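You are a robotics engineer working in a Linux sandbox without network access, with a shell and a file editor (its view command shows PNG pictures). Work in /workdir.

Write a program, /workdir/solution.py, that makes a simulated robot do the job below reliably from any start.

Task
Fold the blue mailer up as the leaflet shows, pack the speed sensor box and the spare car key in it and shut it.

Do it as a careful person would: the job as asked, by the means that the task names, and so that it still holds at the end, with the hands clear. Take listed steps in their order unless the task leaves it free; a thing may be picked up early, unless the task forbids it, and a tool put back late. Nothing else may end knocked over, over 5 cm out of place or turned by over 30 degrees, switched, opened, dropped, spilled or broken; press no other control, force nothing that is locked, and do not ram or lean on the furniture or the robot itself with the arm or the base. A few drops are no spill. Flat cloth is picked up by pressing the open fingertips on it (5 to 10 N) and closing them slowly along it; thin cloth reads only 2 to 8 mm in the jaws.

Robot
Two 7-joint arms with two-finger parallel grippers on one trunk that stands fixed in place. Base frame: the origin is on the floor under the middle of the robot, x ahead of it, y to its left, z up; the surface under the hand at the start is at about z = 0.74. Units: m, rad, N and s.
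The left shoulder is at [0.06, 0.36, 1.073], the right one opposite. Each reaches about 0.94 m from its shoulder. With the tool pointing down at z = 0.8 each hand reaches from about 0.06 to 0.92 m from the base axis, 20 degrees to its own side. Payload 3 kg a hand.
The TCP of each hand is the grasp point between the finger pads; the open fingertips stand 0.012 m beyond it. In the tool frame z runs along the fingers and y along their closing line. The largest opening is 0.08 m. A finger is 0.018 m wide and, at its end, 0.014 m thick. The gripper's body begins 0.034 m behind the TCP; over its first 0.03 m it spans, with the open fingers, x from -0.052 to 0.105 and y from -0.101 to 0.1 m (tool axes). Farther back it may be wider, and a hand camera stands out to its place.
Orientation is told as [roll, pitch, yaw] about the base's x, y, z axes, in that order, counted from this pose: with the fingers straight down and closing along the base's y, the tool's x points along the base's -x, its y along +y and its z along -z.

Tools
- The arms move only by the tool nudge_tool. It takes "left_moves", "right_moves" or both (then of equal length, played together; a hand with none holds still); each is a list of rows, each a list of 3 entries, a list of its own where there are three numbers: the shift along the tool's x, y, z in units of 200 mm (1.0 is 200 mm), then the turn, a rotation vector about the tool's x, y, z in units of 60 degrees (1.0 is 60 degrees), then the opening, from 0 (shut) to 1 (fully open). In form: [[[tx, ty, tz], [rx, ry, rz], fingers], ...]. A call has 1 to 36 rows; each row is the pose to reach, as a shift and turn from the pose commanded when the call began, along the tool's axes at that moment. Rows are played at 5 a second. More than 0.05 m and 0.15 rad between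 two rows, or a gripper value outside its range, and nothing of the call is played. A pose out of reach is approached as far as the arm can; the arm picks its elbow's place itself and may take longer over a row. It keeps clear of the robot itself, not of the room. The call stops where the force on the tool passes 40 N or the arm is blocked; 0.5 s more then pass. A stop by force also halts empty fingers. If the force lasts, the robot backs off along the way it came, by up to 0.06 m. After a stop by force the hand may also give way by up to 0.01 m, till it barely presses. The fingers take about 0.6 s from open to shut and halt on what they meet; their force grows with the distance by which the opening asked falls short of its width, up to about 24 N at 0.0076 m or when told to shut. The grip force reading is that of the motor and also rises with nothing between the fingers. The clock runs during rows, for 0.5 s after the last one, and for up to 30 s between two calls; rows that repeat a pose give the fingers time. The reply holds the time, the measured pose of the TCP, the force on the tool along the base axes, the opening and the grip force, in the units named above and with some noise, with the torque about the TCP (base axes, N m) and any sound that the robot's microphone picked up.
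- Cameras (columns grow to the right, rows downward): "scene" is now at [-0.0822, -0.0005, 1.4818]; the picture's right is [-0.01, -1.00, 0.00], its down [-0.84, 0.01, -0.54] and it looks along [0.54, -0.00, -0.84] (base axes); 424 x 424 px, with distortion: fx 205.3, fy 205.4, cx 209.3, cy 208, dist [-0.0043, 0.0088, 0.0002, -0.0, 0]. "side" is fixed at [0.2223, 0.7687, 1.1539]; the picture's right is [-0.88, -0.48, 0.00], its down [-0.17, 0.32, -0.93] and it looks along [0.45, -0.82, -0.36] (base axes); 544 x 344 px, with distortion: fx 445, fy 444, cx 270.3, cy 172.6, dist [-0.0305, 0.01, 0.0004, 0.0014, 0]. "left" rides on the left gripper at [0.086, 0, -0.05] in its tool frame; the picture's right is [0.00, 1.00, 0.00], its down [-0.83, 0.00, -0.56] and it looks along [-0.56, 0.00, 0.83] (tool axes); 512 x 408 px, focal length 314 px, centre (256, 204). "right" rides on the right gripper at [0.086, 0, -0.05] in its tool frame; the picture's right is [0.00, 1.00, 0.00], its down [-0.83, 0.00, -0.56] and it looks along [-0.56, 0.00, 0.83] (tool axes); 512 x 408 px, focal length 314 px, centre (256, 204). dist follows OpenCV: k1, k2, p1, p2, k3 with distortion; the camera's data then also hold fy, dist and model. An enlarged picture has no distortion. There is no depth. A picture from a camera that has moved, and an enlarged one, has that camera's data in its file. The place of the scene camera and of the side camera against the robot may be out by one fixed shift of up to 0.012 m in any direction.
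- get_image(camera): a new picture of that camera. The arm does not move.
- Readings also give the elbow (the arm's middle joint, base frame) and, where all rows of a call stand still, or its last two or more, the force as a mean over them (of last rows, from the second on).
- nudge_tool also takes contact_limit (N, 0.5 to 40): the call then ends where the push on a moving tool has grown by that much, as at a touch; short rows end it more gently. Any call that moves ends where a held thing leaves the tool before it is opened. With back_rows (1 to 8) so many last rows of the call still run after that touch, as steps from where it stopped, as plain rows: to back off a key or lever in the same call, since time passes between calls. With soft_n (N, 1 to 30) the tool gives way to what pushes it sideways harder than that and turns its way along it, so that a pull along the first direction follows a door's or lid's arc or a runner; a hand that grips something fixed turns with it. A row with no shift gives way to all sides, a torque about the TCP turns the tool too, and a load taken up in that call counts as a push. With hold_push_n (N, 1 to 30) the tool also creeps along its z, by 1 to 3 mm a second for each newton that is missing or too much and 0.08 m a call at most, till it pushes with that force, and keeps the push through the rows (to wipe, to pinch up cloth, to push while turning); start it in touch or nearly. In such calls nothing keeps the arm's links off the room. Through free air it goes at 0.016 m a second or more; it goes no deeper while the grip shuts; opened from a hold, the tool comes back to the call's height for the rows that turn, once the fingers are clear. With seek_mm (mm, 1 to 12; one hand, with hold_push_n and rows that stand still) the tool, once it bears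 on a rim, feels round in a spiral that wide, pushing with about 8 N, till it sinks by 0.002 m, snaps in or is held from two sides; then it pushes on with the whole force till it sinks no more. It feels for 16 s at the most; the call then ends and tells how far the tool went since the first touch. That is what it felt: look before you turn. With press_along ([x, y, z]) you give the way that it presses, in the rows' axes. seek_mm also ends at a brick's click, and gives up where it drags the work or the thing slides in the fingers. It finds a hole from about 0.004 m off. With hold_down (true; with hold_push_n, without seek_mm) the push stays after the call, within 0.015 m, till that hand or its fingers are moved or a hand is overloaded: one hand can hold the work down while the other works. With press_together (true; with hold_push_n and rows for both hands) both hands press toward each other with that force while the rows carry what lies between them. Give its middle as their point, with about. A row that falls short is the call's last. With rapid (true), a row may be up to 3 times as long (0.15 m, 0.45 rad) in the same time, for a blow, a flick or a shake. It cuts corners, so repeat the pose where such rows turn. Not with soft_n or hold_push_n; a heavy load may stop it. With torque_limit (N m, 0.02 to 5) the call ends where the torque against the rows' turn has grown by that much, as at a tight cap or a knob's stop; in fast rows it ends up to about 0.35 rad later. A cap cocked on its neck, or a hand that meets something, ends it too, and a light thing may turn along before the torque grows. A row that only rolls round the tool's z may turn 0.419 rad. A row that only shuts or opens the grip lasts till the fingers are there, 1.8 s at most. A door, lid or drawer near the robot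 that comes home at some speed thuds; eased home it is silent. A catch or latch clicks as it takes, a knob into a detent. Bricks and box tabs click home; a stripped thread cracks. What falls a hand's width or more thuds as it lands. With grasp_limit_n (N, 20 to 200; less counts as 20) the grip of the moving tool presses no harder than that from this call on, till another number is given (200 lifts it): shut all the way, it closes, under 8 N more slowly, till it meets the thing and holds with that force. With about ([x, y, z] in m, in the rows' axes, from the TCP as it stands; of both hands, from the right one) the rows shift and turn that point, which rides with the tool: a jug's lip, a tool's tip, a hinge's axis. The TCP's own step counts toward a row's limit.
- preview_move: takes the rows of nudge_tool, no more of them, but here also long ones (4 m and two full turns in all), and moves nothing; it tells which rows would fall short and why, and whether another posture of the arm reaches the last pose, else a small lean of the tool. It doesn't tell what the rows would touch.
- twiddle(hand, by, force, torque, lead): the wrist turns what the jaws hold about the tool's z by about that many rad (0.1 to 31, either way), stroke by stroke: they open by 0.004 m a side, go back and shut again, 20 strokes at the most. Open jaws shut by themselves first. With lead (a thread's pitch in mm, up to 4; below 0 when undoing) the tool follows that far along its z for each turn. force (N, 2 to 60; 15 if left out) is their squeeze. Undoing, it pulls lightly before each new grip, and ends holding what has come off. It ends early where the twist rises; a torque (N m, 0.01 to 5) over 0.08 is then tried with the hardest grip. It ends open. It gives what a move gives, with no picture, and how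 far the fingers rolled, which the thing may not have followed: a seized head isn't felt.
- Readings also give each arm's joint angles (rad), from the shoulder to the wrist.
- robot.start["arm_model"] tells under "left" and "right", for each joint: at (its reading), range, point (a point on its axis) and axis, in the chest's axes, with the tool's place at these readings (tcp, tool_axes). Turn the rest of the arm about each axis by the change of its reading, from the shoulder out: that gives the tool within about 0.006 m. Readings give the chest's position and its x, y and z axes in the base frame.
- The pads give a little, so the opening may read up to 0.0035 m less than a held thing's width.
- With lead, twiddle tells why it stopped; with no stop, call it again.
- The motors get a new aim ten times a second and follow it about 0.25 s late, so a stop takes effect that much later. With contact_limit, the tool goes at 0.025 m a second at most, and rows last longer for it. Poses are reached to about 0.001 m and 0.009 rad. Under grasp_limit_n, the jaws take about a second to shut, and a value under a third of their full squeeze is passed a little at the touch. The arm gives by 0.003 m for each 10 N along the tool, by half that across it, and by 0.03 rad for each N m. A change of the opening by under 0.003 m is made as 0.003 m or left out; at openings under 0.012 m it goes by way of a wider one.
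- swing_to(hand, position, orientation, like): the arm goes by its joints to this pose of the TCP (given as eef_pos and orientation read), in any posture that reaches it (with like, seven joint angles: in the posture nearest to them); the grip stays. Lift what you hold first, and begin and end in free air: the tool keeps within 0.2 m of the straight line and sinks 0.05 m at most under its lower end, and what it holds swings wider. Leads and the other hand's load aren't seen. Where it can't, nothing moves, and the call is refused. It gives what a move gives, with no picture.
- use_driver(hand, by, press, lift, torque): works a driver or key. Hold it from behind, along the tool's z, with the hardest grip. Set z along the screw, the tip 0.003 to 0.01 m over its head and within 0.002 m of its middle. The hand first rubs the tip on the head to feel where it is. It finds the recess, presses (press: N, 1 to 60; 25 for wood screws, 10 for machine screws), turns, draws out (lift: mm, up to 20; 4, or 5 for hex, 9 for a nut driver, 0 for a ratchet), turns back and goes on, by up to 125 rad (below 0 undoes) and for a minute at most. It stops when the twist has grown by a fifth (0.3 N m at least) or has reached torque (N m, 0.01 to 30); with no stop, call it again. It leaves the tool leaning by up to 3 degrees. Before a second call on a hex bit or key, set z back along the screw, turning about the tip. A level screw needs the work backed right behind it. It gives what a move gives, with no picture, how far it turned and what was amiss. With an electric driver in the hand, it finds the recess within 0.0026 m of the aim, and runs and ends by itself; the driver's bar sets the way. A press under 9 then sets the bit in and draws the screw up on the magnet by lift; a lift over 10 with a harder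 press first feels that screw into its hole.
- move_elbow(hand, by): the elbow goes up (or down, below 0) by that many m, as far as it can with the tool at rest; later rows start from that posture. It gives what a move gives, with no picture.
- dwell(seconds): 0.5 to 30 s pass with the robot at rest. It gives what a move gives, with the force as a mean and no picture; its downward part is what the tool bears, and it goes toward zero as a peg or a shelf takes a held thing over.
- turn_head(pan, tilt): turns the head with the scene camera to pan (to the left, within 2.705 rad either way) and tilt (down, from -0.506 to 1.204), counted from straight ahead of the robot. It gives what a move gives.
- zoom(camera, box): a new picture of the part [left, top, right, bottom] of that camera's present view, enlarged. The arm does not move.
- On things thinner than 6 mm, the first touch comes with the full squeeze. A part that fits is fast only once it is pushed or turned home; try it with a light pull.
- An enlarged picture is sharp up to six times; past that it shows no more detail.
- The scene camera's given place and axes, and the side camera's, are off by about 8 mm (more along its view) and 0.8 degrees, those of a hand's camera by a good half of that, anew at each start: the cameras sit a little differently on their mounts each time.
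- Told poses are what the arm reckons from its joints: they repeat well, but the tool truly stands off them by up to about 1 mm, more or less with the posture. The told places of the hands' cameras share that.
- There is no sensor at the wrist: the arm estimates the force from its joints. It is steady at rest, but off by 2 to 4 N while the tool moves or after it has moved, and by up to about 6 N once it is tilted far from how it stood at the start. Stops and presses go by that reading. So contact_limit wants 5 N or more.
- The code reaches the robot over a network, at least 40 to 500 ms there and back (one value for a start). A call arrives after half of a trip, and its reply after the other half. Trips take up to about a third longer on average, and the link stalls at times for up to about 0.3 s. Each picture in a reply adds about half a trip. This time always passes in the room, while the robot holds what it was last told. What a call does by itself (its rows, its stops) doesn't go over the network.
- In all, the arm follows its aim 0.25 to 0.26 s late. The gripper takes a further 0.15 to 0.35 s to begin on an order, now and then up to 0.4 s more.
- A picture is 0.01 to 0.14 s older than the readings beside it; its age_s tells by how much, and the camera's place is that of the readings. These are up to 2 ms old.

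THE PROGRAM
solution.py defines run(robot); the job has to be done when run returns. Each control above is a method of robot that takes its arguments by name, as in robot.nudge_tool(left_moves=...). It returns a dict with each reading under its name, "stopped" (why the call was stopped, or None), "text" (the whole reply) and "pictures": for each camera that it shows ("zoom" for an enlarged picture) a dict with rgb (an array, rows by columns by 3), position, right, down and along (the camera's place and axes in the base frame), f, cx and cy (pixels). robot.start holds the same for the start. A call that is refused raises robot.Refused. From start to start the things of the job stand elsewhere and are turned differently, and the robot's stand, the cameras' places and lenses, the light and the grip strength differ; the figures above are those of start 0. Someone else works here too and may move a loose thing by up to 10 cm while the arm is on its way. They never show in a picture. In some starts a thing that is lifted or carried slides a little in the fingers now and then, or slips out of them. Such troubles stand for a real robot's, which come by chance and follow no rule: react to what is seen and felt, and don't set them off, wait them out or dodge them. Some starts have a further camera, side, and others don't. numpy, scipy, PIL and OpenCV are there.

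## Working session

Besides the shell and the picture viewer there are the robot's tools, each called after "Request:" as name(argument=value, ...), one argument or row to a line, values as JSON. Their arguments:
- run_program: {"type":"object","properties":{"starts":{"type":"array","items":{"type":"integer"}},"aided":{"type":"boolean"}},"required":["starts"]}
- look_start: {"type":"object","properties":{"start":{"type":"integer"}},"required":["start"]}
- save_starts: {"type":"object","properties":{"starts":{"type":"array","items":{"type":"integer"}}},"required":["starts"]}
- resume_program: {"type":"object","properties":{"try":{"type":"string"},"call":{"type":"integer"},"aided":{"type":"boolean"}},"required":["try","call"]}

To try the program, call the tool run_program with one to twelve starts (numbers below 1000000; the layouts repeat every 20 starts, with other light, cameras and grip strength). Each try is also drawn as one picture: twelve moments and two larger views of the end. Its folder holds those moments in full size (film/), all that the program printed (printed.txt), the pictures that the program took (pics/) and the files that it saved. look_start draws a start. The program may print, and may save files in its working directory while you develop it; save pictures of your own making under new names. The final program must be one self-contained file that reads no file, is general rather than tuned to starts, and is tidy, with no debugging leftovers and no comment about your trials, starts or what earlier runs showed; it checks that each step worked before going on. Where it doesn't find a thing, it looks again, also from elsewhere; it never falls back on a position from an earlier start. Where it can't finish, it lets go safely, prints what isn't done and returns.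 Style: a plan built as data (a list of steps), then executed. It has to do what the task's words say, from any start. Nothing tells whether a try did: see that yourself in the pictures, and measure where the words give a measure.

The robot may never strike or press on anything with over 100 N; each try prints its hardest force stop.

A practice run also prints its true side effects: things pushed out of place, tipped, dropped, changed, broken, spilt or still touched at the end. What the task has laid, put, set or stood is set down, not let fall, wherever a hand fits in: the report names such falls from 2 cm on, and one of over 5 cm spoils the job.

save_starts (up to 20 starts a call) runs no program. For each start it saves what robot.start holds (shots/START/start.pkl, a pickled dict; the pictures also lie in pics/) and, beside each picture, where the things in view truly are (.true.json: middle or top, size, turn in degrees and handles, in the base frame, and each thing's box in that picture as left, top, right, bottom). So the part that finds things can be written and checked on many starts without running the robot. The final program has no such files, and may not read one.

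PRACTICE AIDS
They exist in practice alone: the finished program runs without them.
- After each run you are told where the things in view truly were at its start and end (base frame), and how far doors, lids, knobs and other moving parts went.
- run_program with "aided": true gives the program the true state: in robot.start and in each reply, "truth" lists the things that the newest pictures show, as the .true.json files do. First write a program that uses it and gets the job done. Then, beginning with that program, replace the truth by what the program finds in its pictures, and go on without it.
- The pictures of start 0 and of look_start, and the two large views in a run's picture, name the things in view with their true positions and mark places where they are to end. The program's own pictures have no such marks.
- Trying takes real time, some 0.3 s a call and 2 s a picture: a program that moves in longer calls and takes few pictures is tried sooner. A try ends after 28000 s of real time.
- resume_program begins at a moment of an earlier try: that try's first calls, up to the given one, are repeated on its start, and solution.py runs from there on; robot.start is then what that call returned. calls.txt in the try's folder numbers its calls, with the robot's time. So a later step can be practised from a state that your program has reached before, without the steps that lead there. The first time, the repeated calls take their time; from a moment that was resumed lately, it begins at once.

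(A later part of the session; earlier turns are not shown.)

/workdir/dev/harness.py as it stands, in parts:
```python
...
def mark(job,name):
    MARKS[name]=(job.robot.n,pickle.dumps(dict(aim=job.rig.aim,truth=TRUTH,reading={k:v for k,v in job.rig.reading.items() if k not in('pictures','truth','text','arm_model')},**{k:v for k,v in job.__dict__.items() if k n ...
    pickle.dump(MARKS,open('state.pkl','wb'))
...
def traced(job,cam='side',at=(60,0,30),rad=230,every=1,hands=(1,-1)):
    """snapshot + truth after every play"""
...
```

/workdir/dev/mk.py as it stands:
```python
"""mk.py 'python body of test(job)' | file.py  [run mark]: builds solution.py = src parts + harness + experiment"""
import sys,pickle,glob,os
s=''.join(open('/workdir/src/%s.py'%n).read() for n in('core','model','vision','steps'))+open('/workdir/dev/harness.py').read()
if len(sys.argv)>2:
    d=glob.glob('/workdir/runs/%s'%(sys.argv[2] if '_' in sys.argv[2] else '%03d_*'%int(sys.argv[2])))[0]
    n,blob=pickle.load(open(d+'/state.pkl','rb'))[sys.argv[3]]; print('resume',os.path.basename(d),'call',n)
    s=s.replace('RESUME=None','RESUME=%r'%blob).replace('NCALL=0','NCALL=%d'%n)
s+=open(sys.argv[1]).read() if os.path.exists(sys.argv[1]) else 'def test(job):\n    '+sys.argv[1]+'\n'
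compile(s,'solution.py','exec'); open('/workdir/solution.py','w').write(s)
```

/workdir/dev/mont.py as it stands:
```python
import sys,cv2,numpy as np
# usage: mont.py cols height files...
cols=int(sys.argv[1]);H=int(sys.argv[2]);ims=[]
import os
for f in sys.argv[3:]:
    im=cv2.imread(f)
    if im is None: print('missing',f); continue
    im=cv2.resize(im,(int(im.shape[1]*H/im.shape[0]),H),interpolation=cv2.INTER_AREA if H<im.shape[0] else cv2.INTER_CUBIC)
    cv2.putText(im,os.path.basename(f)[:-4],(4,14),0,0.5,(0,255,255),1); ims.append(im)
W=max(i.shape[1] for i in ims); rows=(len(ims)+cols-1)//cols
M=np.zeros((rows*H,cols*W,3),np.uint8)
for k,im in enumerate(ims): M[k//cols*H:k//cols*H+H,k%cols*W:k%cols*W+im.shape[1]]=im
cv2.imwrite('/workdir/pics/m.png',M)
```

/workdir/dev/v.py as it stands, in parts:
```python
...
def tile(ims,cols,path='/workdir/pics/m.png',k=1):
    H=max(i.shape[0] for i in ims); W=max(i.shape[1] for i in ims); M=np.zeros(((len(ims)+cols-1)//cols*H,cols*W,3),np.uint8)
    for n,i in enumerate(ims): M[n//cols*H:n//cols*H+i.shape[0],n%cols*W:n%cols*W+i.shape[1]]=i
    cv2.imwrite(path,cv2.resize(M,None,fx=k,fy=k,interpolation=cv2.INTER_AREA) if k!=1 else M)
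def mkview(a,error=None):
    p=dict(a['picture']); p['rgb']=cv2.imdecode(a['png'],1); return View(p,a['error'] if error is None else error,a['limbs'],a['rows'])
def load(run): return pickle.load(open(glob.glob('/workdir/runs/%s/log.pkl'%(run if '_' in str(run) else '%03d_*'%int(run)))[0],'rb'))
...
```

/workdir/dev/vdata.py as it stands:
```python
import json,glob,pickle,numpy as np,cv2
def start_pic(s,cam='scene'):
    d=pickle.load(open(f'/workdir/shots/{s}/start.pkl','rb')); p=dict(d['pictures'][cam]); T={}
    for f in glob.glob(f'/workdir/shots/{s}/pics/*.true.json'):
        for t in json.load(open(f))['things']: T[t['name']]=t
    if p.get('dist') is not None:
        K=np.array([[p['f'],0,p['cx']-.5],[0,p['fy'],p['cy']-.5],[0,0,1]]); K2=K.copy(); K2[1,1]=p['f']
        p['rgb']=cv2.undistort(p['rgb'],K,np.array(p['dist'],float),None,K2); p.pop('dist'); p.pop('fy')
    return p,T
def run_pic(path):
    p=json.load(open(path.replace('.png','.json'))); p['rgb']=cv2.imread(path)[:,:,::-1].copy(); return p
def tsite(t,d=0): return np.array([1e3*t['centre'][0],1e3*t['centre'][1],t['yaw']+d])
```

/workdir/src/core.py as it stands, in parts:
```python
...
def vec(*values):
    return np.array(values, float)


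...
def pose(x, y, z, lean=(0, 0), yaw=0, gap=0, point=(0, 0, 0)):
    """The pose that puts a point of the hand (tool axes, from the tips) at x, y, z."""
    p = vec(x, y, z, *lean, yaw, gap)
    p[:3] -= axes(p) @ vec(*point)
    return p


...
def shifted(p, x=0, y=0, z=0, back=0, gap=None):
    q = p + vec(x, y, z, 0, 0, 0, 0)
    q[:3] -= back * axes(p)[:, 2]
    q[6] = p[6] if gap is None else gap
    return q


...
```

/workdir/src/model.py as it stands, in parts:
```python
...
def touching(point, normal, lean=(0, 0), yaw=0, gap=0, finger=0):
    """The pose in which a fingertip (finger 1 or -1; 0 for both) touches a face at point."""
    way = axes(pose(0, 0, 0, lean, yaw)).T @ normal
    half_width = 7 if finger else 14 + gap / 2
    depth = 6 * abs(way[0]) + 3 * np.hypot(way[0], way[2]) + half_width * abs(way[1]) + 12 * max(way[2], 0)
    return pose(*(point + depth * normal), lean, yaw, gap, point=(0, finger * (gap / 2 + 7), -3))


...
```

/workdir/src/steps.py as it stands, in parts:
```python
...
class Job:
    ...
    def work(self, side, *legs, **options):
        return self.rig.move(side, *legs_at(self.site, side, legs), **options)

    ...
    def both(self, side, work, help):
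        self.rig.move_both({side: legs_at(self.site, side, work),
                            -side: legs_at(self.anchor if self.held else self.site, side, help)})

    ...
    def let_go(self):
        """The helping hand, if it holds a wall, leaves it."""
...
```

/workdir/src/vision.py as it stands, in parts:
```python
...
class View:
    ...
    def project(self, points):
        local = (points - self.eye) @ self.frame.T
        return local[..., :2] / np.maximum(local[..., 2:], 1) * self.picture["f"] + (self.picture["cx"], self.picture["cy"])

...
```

```bash
cd /workdir && grep -n "def shut" -A40 keep/src_048/steps.py; cat runs/048*/printed.txt | cut -c1-260; tail -12 runs/064_start2/calls.txt | cut -c1-200
```

```text
208:    def shut(self, side):
209-        tuck = [pose(u, -15, z, lean=(lean, 0), yaw=-90, gap=gap) for u, z, lean, gap in (
210-            (80, 230, 0, 70), (75, 201, 0, 70), (61, 191, 0, 70), (26, 166, 0, 70), (3, 139, -1, 65), (-14, 113, -4, 51),
211-            (-15, 97, -7, 47), (-19.5, 83, -8, 42), (-22.5, 74, -8, 39), (-28, 68.5, -2, 44), (-38, 68.5, 0, 64))]
212-        K = 'lid flap wingL wingR'
213-        def see(tag): self.rig.robot.get_image(camera="scene"); brief(self, tag, K, side)
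214-        for hand in HAND: self.rig.settle(hand)
215-        stop = touching(vec(54, -70, 42), X, lean=(22, -36), yaw=90)
216-        self.both(side, [pose(40, 160, 260, yaw=-90, gap=70), tuck[0]],
217-                  [pose(40, -220, 120, lean=(10, -30), yaw=90), shifted(stop, x=20, y=-70, z=10), shifted(stop, x=15), 40, stop])
218-        self.work(side, 80, tuck[1], 40, *tuck[2:5])
219-        for p in tuck[5:]:
220-            self.work(side, 30, p)
221-            see(str(p[2]))
222-        snap(self, 'a')
223-        for z in (-5, -10, -14):
224-            self.work(side, 7.5, shifted(tuck[-1], z=z))
225-            see('press')
226-        self.work(side, 40, shifted(tuck[-1], z=15), 220, shifted(tuck[-1], z=90), pose(0, 220, 200, yaw=-45, gap=70))
227-        self.help(side, 60, shifted(stop, x=15), 220, shifted(stop, x=20, y=-70, z=10), pose(0, -240, 200, yaw=45))
228-        see('free')
113.0 lid 36 flap 101 wingL 94 wingR 93 | 570 5 -1 z0 t0 | lag [-0.3  0.1  0.5] F [-2. -2.  2.] gap 50.4
97.0 lid 49 flap 105 wingL 94 wingR 93 | 574 5 -1 z0 t0 | lag [-0.3  0.7  1.4] F [-6. -1.  3.] gap 46.9
83.0 lid 64 flap 106 wingL 94 wingR 93 | 575 4 0 z1 t0 | lag [-0.2  0.5  2.2] F [-6. -5.  7.] gap 42.0
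74.0 lid 73 flap 107 wingL 94 wingR 93 | 576 4 0 z0 t0 | lag [1.  0.4 1.7] F [-2. -3.  6.] gap 40.9
68.5 lid 82 flap 97 wingL 94 wingR 93 | 575 4 0 z0 t0 | lag [1.4 0.1 0.4] F [-0. -0.  4.] gap 43.7
68.5 lid 84 flap 96 wingL 94 wingR 93 | 569 4 0 z0 t0 | lag [ 0.5  0.1 -0.4] F [-2. -0.  0.] gap 64.0
press lid 88 flap 91 wingL 94 wingR 93 | 570 4 0 z0 t0 | lag [1.2 0.5 0.3] F [-2. -1.  3.] gap 64.0
press lid 92 flap 88 wingL 94 wingR 93 | 570 4 0 z0 t0 | lag [1.5 0.6 2.5] F [-3. -2.  6.] gap 64.0
press lid 92 flap 88 wingL 94 wingR 93 | 570 4 0 z0 t0 | lag [1.5 0.4 5.8] F [-6. -4. 14.] gap 63.7
free lid 92 flap 88 wingL 94 wingR 93 | 570 4 0 z0 t0 | lag [-0.4 -0.3 -0.9] F [-2. -1.  1.] gap 70.0
== shut-1 t420 front 89 back 91 lid 92 flap 88 fearL 89 bearL 90 wingL 94 outerL 90 topL 85 innerL 94 fearR 90 bearR 90 wingR 93 outerR 90 topR 81 innerR 99 | 570 4 0
10 s t432 front 89 back 91 lid 92 flap 88 fearL 89 bearL 90 wingL 94 outerL 90 topL 85 innerL 94 fearR 90 bearR 90 wingR 93 outerR 90 topR 81 innerR 99 | 570 4 0
marks {'shut-1': 160, 'end': 194}
290 695.8 s zoom
291 700.0 s nudge_tool
292 701.2 s nudge_tool
293 703.8 s swing_to
294 704.0 s zoom
295 709.6 s nudge_tool
296 715.8 s nudge_tool
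297 715.9 s get_image
298 716.1 s get_image
299 716.4 s zoom
300 716.6 s get_image
301 716.8 s zoom
```

```bash
cd /workdir && python3 dev/mont.py 2 420 runs/064_start2/halt_side.png runs/064_start2/halt_scene.png
```

```text
(no output)
```

View /workdir/pics/m.png

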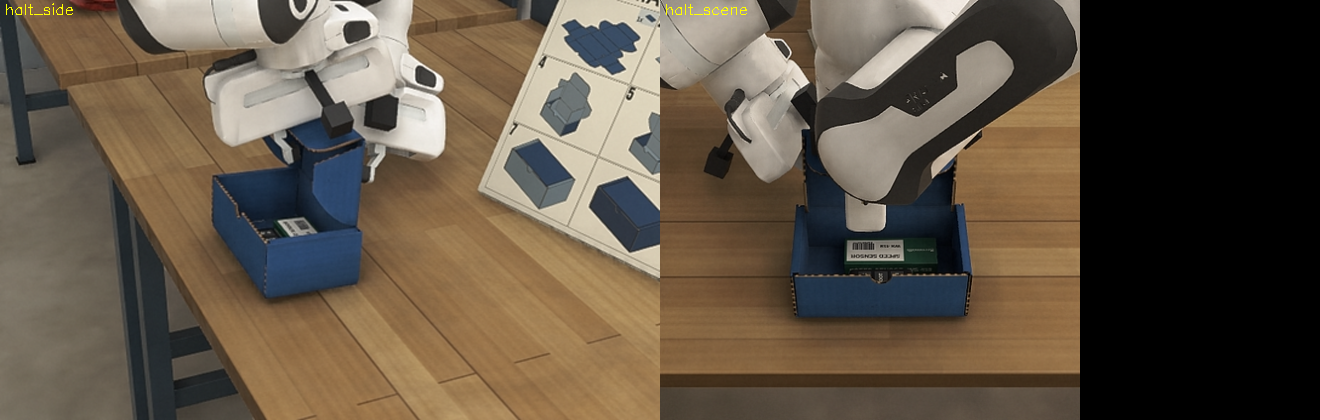

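```bash
cd /workdir && cat > dev/x33.py <<'EOF'
def test(job):
    self=job; side=-1
    tuck = [pose(u, -15, z, lean=(lean, 0), yaw=-90, gap=gap) for u, z, lean, gap in (
            (80, 230, 0, 70), (75, 201, 0, 70), (61, 191, 0, 70), (26, 166, 0, 70), (3, 139, -1, 65), (-14, 113, -4, 51),
            (-14, 97, -7, 45), (-18.5, 83, -8, 40), (-21.5, 74, -8, 37), (-27, 68.5, -2, 42), (-38, 68.5, 0, 64))]
    self.let_go()
    mark(job,'free')
    stop = touching(vec(52, -70, 42), X, lean=(22, -36), yaw=90)
    self.both(side, [pose(40, 160, 260, yaw=-90, gap=70), tuck[0]],
                  [pose(40, -220, 120, lean=(10, -30), yaw=90), shifted(stop, x=20, y=-70, z=10), shifted(stop, x=15), 40, stop])
    traced(job,'side',(20,0,110),130)
    for a,b in zip(tuck[1:5],tuck[2:6]):
        for s in (0.5,1): self.work(side,40,a+(b-a)*s)
EOF
python3 dev/mk.py dev/x33.py 064_start2 19
```

```text
resume 064_start2 call 290
```

Request:
resume_program(
  try="064_start2",
  call=290,
  aided=true,
)

```text
start 2: the program ran to its end; ended at 724 s after 30 calls; force stops 0; side effects: pp mailer lid is still touched; pp mailer flap is still touched; speed sensor box was let fall 3 cm into its place; picture: runs/065_start2/film.png
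truly, at the start (base frame, m): blue mailer middle [0.603, -0.074, 0.741], turned 109.0 degrees; speed sensor box middle [0.507, 0.34, 0.75], turned 98.0 degrees; blue mailer inside top [0.599, -0.075, 0.743], turned 109.0 degrees; spare car key middle [0.63, -0.375, 0.748], turned -103.0 degrees; blue mailer left back ear middle [0.562, -0.201, 0.741], turned to 0.0 degrees (shut 90.0, open 0.0); blue mailer left inner wall middle [0.663, -0.25, 0.741], turned to -0.0 degrees (shut 90.0, open 0.0); blue mailer left wall top middle [0.652, -0.219, 0.741], turned to -0.0 degrees (shut 90.0, open 0.0); blue mailer left lid wing middle [0.481, -0.22, 0.741], turned to 0.0 degrees (shut 90.0, open 0.0); blue mailer right inner wall middle [0.543, 0.102, 0.741], turned to -0.0 degrees (shut 90.0, open 0.0); blue mailer left outer wall middle [0.641, -0.186, 0.741], turned to -0.0 degrees (shut 90.0, open 0.0); blue mailer right wall top middle [0.554, 0.071, 0.741], turned to -0.0 degrees (shut 90.0, open 0.0); blue mailer right outer wall middle [0.565, 0.039, 0.741], turned to -0.0 degrees (shut 90.0, open 0.0); blue mailer right back ear middle [0.492, 0.002, 0.741], turned to 0.0 degrees (shut 90.0, open 0.0); blue mailer back wall middle [0.525, -0.1, 0.741], turned to -0.0 degrees (shut 90.0, open 0.0); blue mailer lid middle [0.449, -0.126, 0.741], turned to -0.0 degrees (shut 90.0, open 0.0); blue mailer left front ear middle [0.714, -0.15, 0.741], turned to -0.0 degrees (shut 90.0, open 0.0)
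truly, at the end (base frame, m): blue mailer middle [0.56, -0.003, 0.741], turned -90.0 degrees; speed sensor box middle [0.585, -0.013, 0.753], turned 86.0 degrees; blue mailer inside top [0.564, -0.003, 0.743], turned -90.0 degrees; spare car key middle [0.556, -0.169, 0.748], turned -94.0 degrees; blue mailer lid middle [0.6, -0.003, 0.851], turned to 10.2 degrees (shut 90.0, open 0.0); blue mailer tuck flap middle [0.563, -0.003, 0.899], turned to 81.4 degrees (shut 90.0, open 0.0); blue mailer left lid wing middle [0.578, 0.073, 0.847], turned to 92.3 degrees (shut 90.0, open 0.0); blue mailer left back ear middle [0.588, 0.082, 0.77], turned to 89.5 degrees (shut 90.0, open 0.0); blue mailer back wall middle [0.611, -0.003, 0.772], turned to 91.3 degrees (shut 90.0, open 0.0); blue mailer right lid wing middle [0.579, -0.078, 0.847], turned to 94.8 degrees (shut 90.0, open 0.0); blue mailer left wall top middle [0.56, 0.082, 0.803], turned to 82.8 degrees (shut 90.0, open 0.0); blue mailer left inner wall middle [0.56, 0.078, 0.774], turned to 96.5 degrees (shut 90.0, open 0.0); blue mailer left outer wall middle [0.56, 0.086, 0.772], turned to 89.6 degrees (shut 90.0, open 0.0); blue mailer front wall middle [0.509, -0.003, 0.772], turned to 89.9 degrees (shut 90.0, open 0.0); blue mailer right wall top middle [0.56, -0.088, 0.803], turned to 80.7 degrees (shut 90.0, open 0.0); blue mailer right inner wall middle [0.56, -0.084, 0.774], turned to 98.5 degrees (shut 90.0, open 0.0)
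truly, parts that move: blue mailer left back ear turns from 90 (shut) to 0 (open) degrees: 0 at the start, 0 to 89.5 on the way, 89.5 at the end; blue mailer left inner wall turns from 90 (shut) to 0 (open) degrees: -0 at the start, -0 to 98.1 on the way, 96.5 at the end; blue mailer left wall top turns from 90 (shut) to 0 (open) degrees: -0 at the start, -0 to 83.2 on the way, 82.8 at the end; blue mailer left lid wing turns from 90 (shut) to 0 (open) degrees: 0 at the start, -1.1 to 159.2 on the way, 92.3 at the end; blue mailer right inner wall turns from 90 (shut) to 0 (open) degrees: -0 at the start, -0 to 98.5 on the way, 98.5 at the end; blue mailer left outer wall turns from 90 (shut) to 0 (open) degrees: -0 at the start, -0 to 89.7 on the way, 89.6 at the end; blue mailer right wall top turns from 90 (shut) to 0 (open) degrees: -0 at the start, -0 to 80.7 on the way, 80.7 at the end; blue mailer right outer wall turns from 90 (shut) to 0 (open) degrees: -0 at the start, -0 to 89.6 on the way, 89.6 at the end
   fit mis 0.000 err [ 1.7 -0.7 -0.1] lid 2 wingL 0 wingR 1 flap -2
  t01 t711 n299 flap 60 wingL 92 wingR 95 | 587 -3 0 | j1 0.1 0.4 | lag [-0.1  0.   0.2] F [ 1. -2.  0.] gap 70.1
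  t02 t712 n302 flap 60 wingL 92 wingR 95 | 587 -3 0 | j1 0.1 0.4 | lag [ 0.6 -0.4  0.4] F [ 2. -0. -0.] gap 70.1
  t03 t714 n305 lid 5 flap 66 wingL 92 wingR 95 | 587 -3 0 | j1 0.1 0.4 | lag [0.4 0.1 0.4] F [ 2. -1.  0.] gap 70.1
  t04 t716 n308 lid 9 flap 75 wingL 92 wingR 95 | 586 -3 0 tilt1 | j1 0.1 0.4 | lag [0.2 0.2 0.2] F [ 1. -0.  0.] gap 69.9
  t05 t718 n311 lid 14 flap 84 wingL 92 wingR 95 | 585 -3 0 | j1 0.1 0.4 | lag [0.4 0.5 0.6] F [ 1. -1.  2.] gap 67.0
  t06 t720 n314 lid 14 flap 98 wingL 92 wingR 95 | 586 -3 0 | j1 0.1 0.4 | lag [0.6 0.  0.4] F [ 0. -1.  2.] gap 63.8
  t07 t722 n317 lid 8 flap 70 wingL 92 wingR 95 | 572 -3 1 | j1 0.1 0.4 | lag [0.5 0.  0.4] F [-0. -1.  2.] gap 58.0
  t08 t723 n320 lid 10 flap 81 wingL 92 wingR 95 | 560 -3 0 | j1 0.1 0.4 | lag [ 1.  -0.2  2.2] F [ 2. -0.  4.] gap 50.4
marks free:295 end:320
```

```bash
cd /workdir && python3 dev/mont.py 4 240 runs/065_start2/t0[1-8].png
```

```text
(no output)
```

View /workdir/pics/m.png

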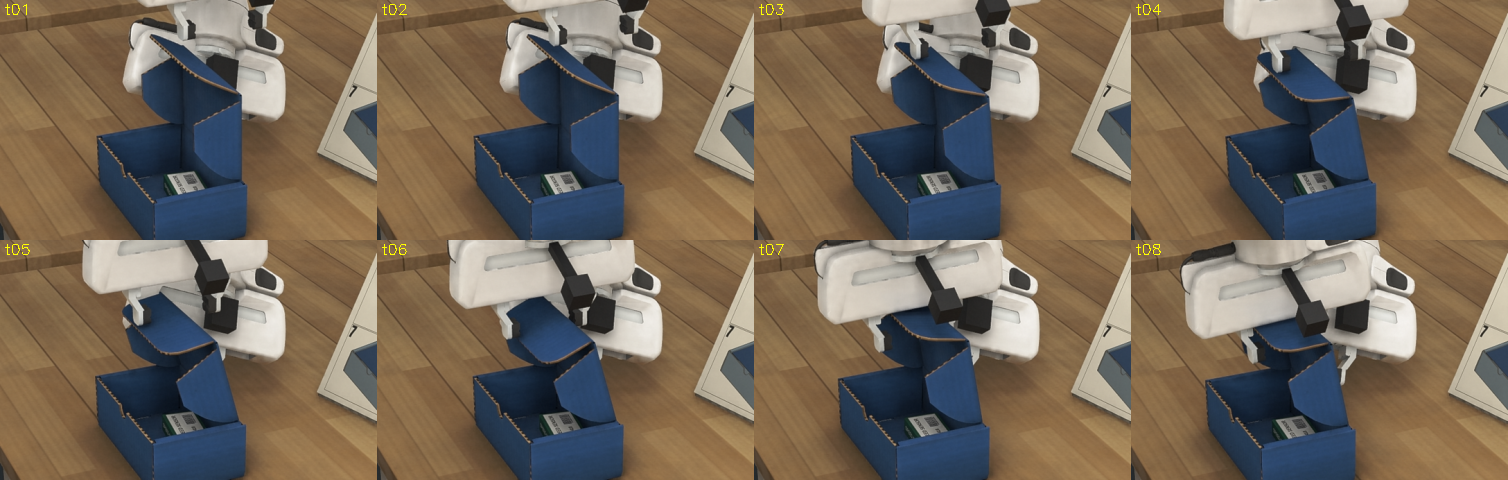

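```bash
cd /workdir; sed -n 252,268p runs/064_start2/calls.txt; ls runs/065_start2 runs/065_start2/film; sed -n 252,268p runs/065_start2/calls.txt; grep -n "lid" runs/046*/printed.txt | tail -4 | cut -c1-220
```

```text
252 599.4 s zoom
253 599.9 s get_image
254 600.1 s zoom
255 601.1 s nudge_tool
256 602.0 s swing_to
257 604.0 s nudge_tool
258 604.1 s get_image
259 607.5 s nudge_tool
260 609.3 s nudge_tool
261 615.0 s nudge_tool
262 618.6 s nudge_tool
263 620.1 s nudge_tool
264 621.3 s swing_to
265 621.4 s get_image
266 627.0 s nudge_tool
267 628.4 s nudge_tool
268 635.3 s nudge_tool
runs/065_start2:
calls.txt
film
film.png
log.pkl
pics
printed.txt
solution.py
state.pkl
t01.png
t02.png
t03.png
t04.png
t05.png
t06.png
t07.png
t08.png

runs/065_start2/film:
00_543s.png
01_575s.png
02_575s.png
03_608s.png
04_608s.png
05_641s.png
06_641s.png
07_676s.png
08_676s.png
09_696s.png
10_696s.png
11_724s.png
252 599.4 s zoom
253 599.9 s get_image
254 600.1 s zoom
255 601.1 s nudge_tool
256 602.0 s swing_to
257 604.0 s nudge_tool
258 604.1 s get_image
259 607.5 s nudge_tool
260 609.3 s nudge_tool
261 612.7 s nudge_tool
262 617.5 s nudge_tool
263 618.9 s nudge_tool
264 621.1 s swing_to
265 621.2 s get_image
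266 627.3 s nudge_tool
267 628.7 s nudge_tool
268 635.6 s nudge_tool
24:press lid 85 flap 50 wingL 94 wingR 93 | 628 7 -1 z0 t0 | lag [2.3 1.6 7. ] F [ 1. -3.  8.] gap 70.0
25:free lid 49 flap 49 wingL 94 wingR 93 | 620 7 -1 z0 t0 | lag [0.2 1.5 3.2] F [-2. -0. -2.] gap 69.6
26:== shut-1 t413 front 90 back 91 lid 49 flap 49 fearL 89 bearL 89 wingL 94 outerL 90 topL 85 innerL 94 fearR 90 bearR 90 wingR 93 outerR 90 topR 81 innerR 99 | 620 7 -1
27:10 s t424 front 90 back 91 lid 49 flap 49 fearL 89 bearL 89 wingL 94 outerL 90 topL 85 innerL 94 fearR 90 bearR 90 wingR 93 outerR 90 topR 81 innerR 99 | 620 7 -1
```

View /workdir/runs/065_start2/film.png

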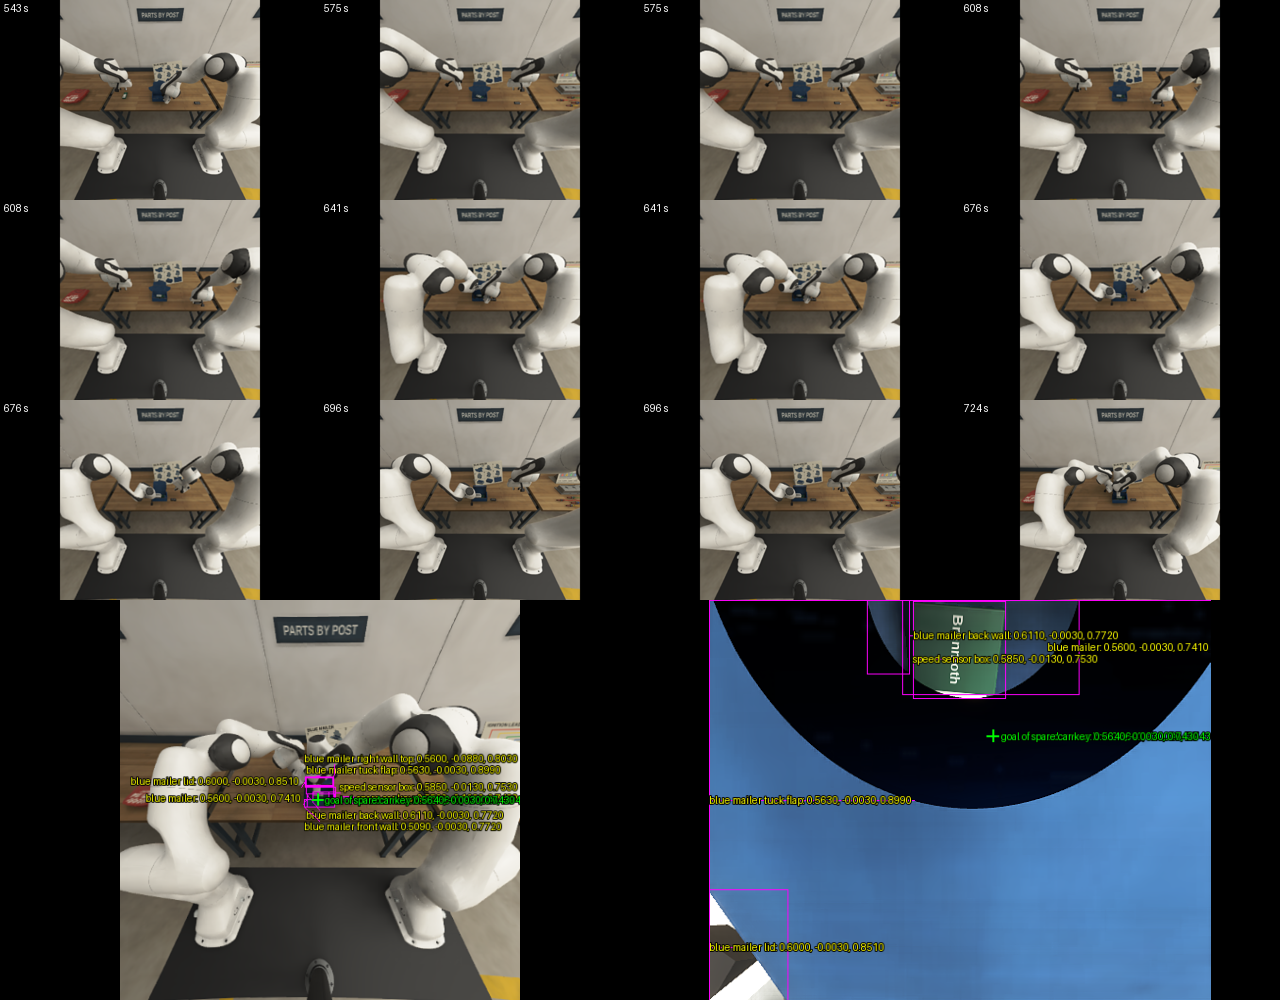

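```bash
cd /workdir && ls runs/064_start2/pics | tr '\n' ' '; python3 - <<'EOF'
exec(open('/workdir/dev/v.py').read())
L=[l for l in load('064_start2') if l[0]=='item' and 'key' in l[2][0]]
ims=[]
for l in L:
    v=mkview(l[1]); s=l[4]; c=v.project(vec(s[0],s[1],8)).astype(int); r=70 if l[1]['rows'] else 30
    im=v.picture['rgb'][max(c[1]-r,0):c[1]+r,max(c[0]-r,0):c[0]+r,::-1]; ims.append(cv2.resize(np.clip(im*1.6,0,255).astype(np.uint8),(560,560),interpolation=cv2.INTER_CUBIC))
    print(l[1]['truth']['spare car key'])
tile(ims,2)
EOF
```

```text
273_zoom.json 273_zoom.png 274_scene.json 274_scene.png 278_zoom.json 278_zoom.png 279_zoom.json 279_zoom.png 283_left.json 283_left.png 292_scene.json 292_scene.png 299_zoom.json 299_zoom.png 300_scene.json 300_scene.png 301_zoom.json 301_zoom.png 305_right.json 305_right.png 312_scene.json 312_scene.png 320_zoom.json 320_zoom.png 325_zoom.json 325_zoom.png 332_zoom.json 332_zoom.png 339_zoom.json 339_zoom.png 343_zoom.json 343_zoom.png 346_scene.json 346_scene.png 347_scene.json 347_scene.png 348_zoom.json 348_zoom.png 349_side.json 349_side.png 350_zoom.json 350_zoom.png {'name': 'spare car key', 'centre': [0.505, -0.441, 0.748], 'size': [0.068, 0.036, 0.016], 'yaw': -90.0, 'tilt': 0, 'foot_top_z': [0.74, 0.756]}
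{'name': 'spare car key', 'centre': [0.505, -0.441, 0.748], 'size': [0.068, 0.036, 0.016], 'yaw': -90.0, 'tilt': 0, 'foot_top_z': [0.74, 0.756]}
```

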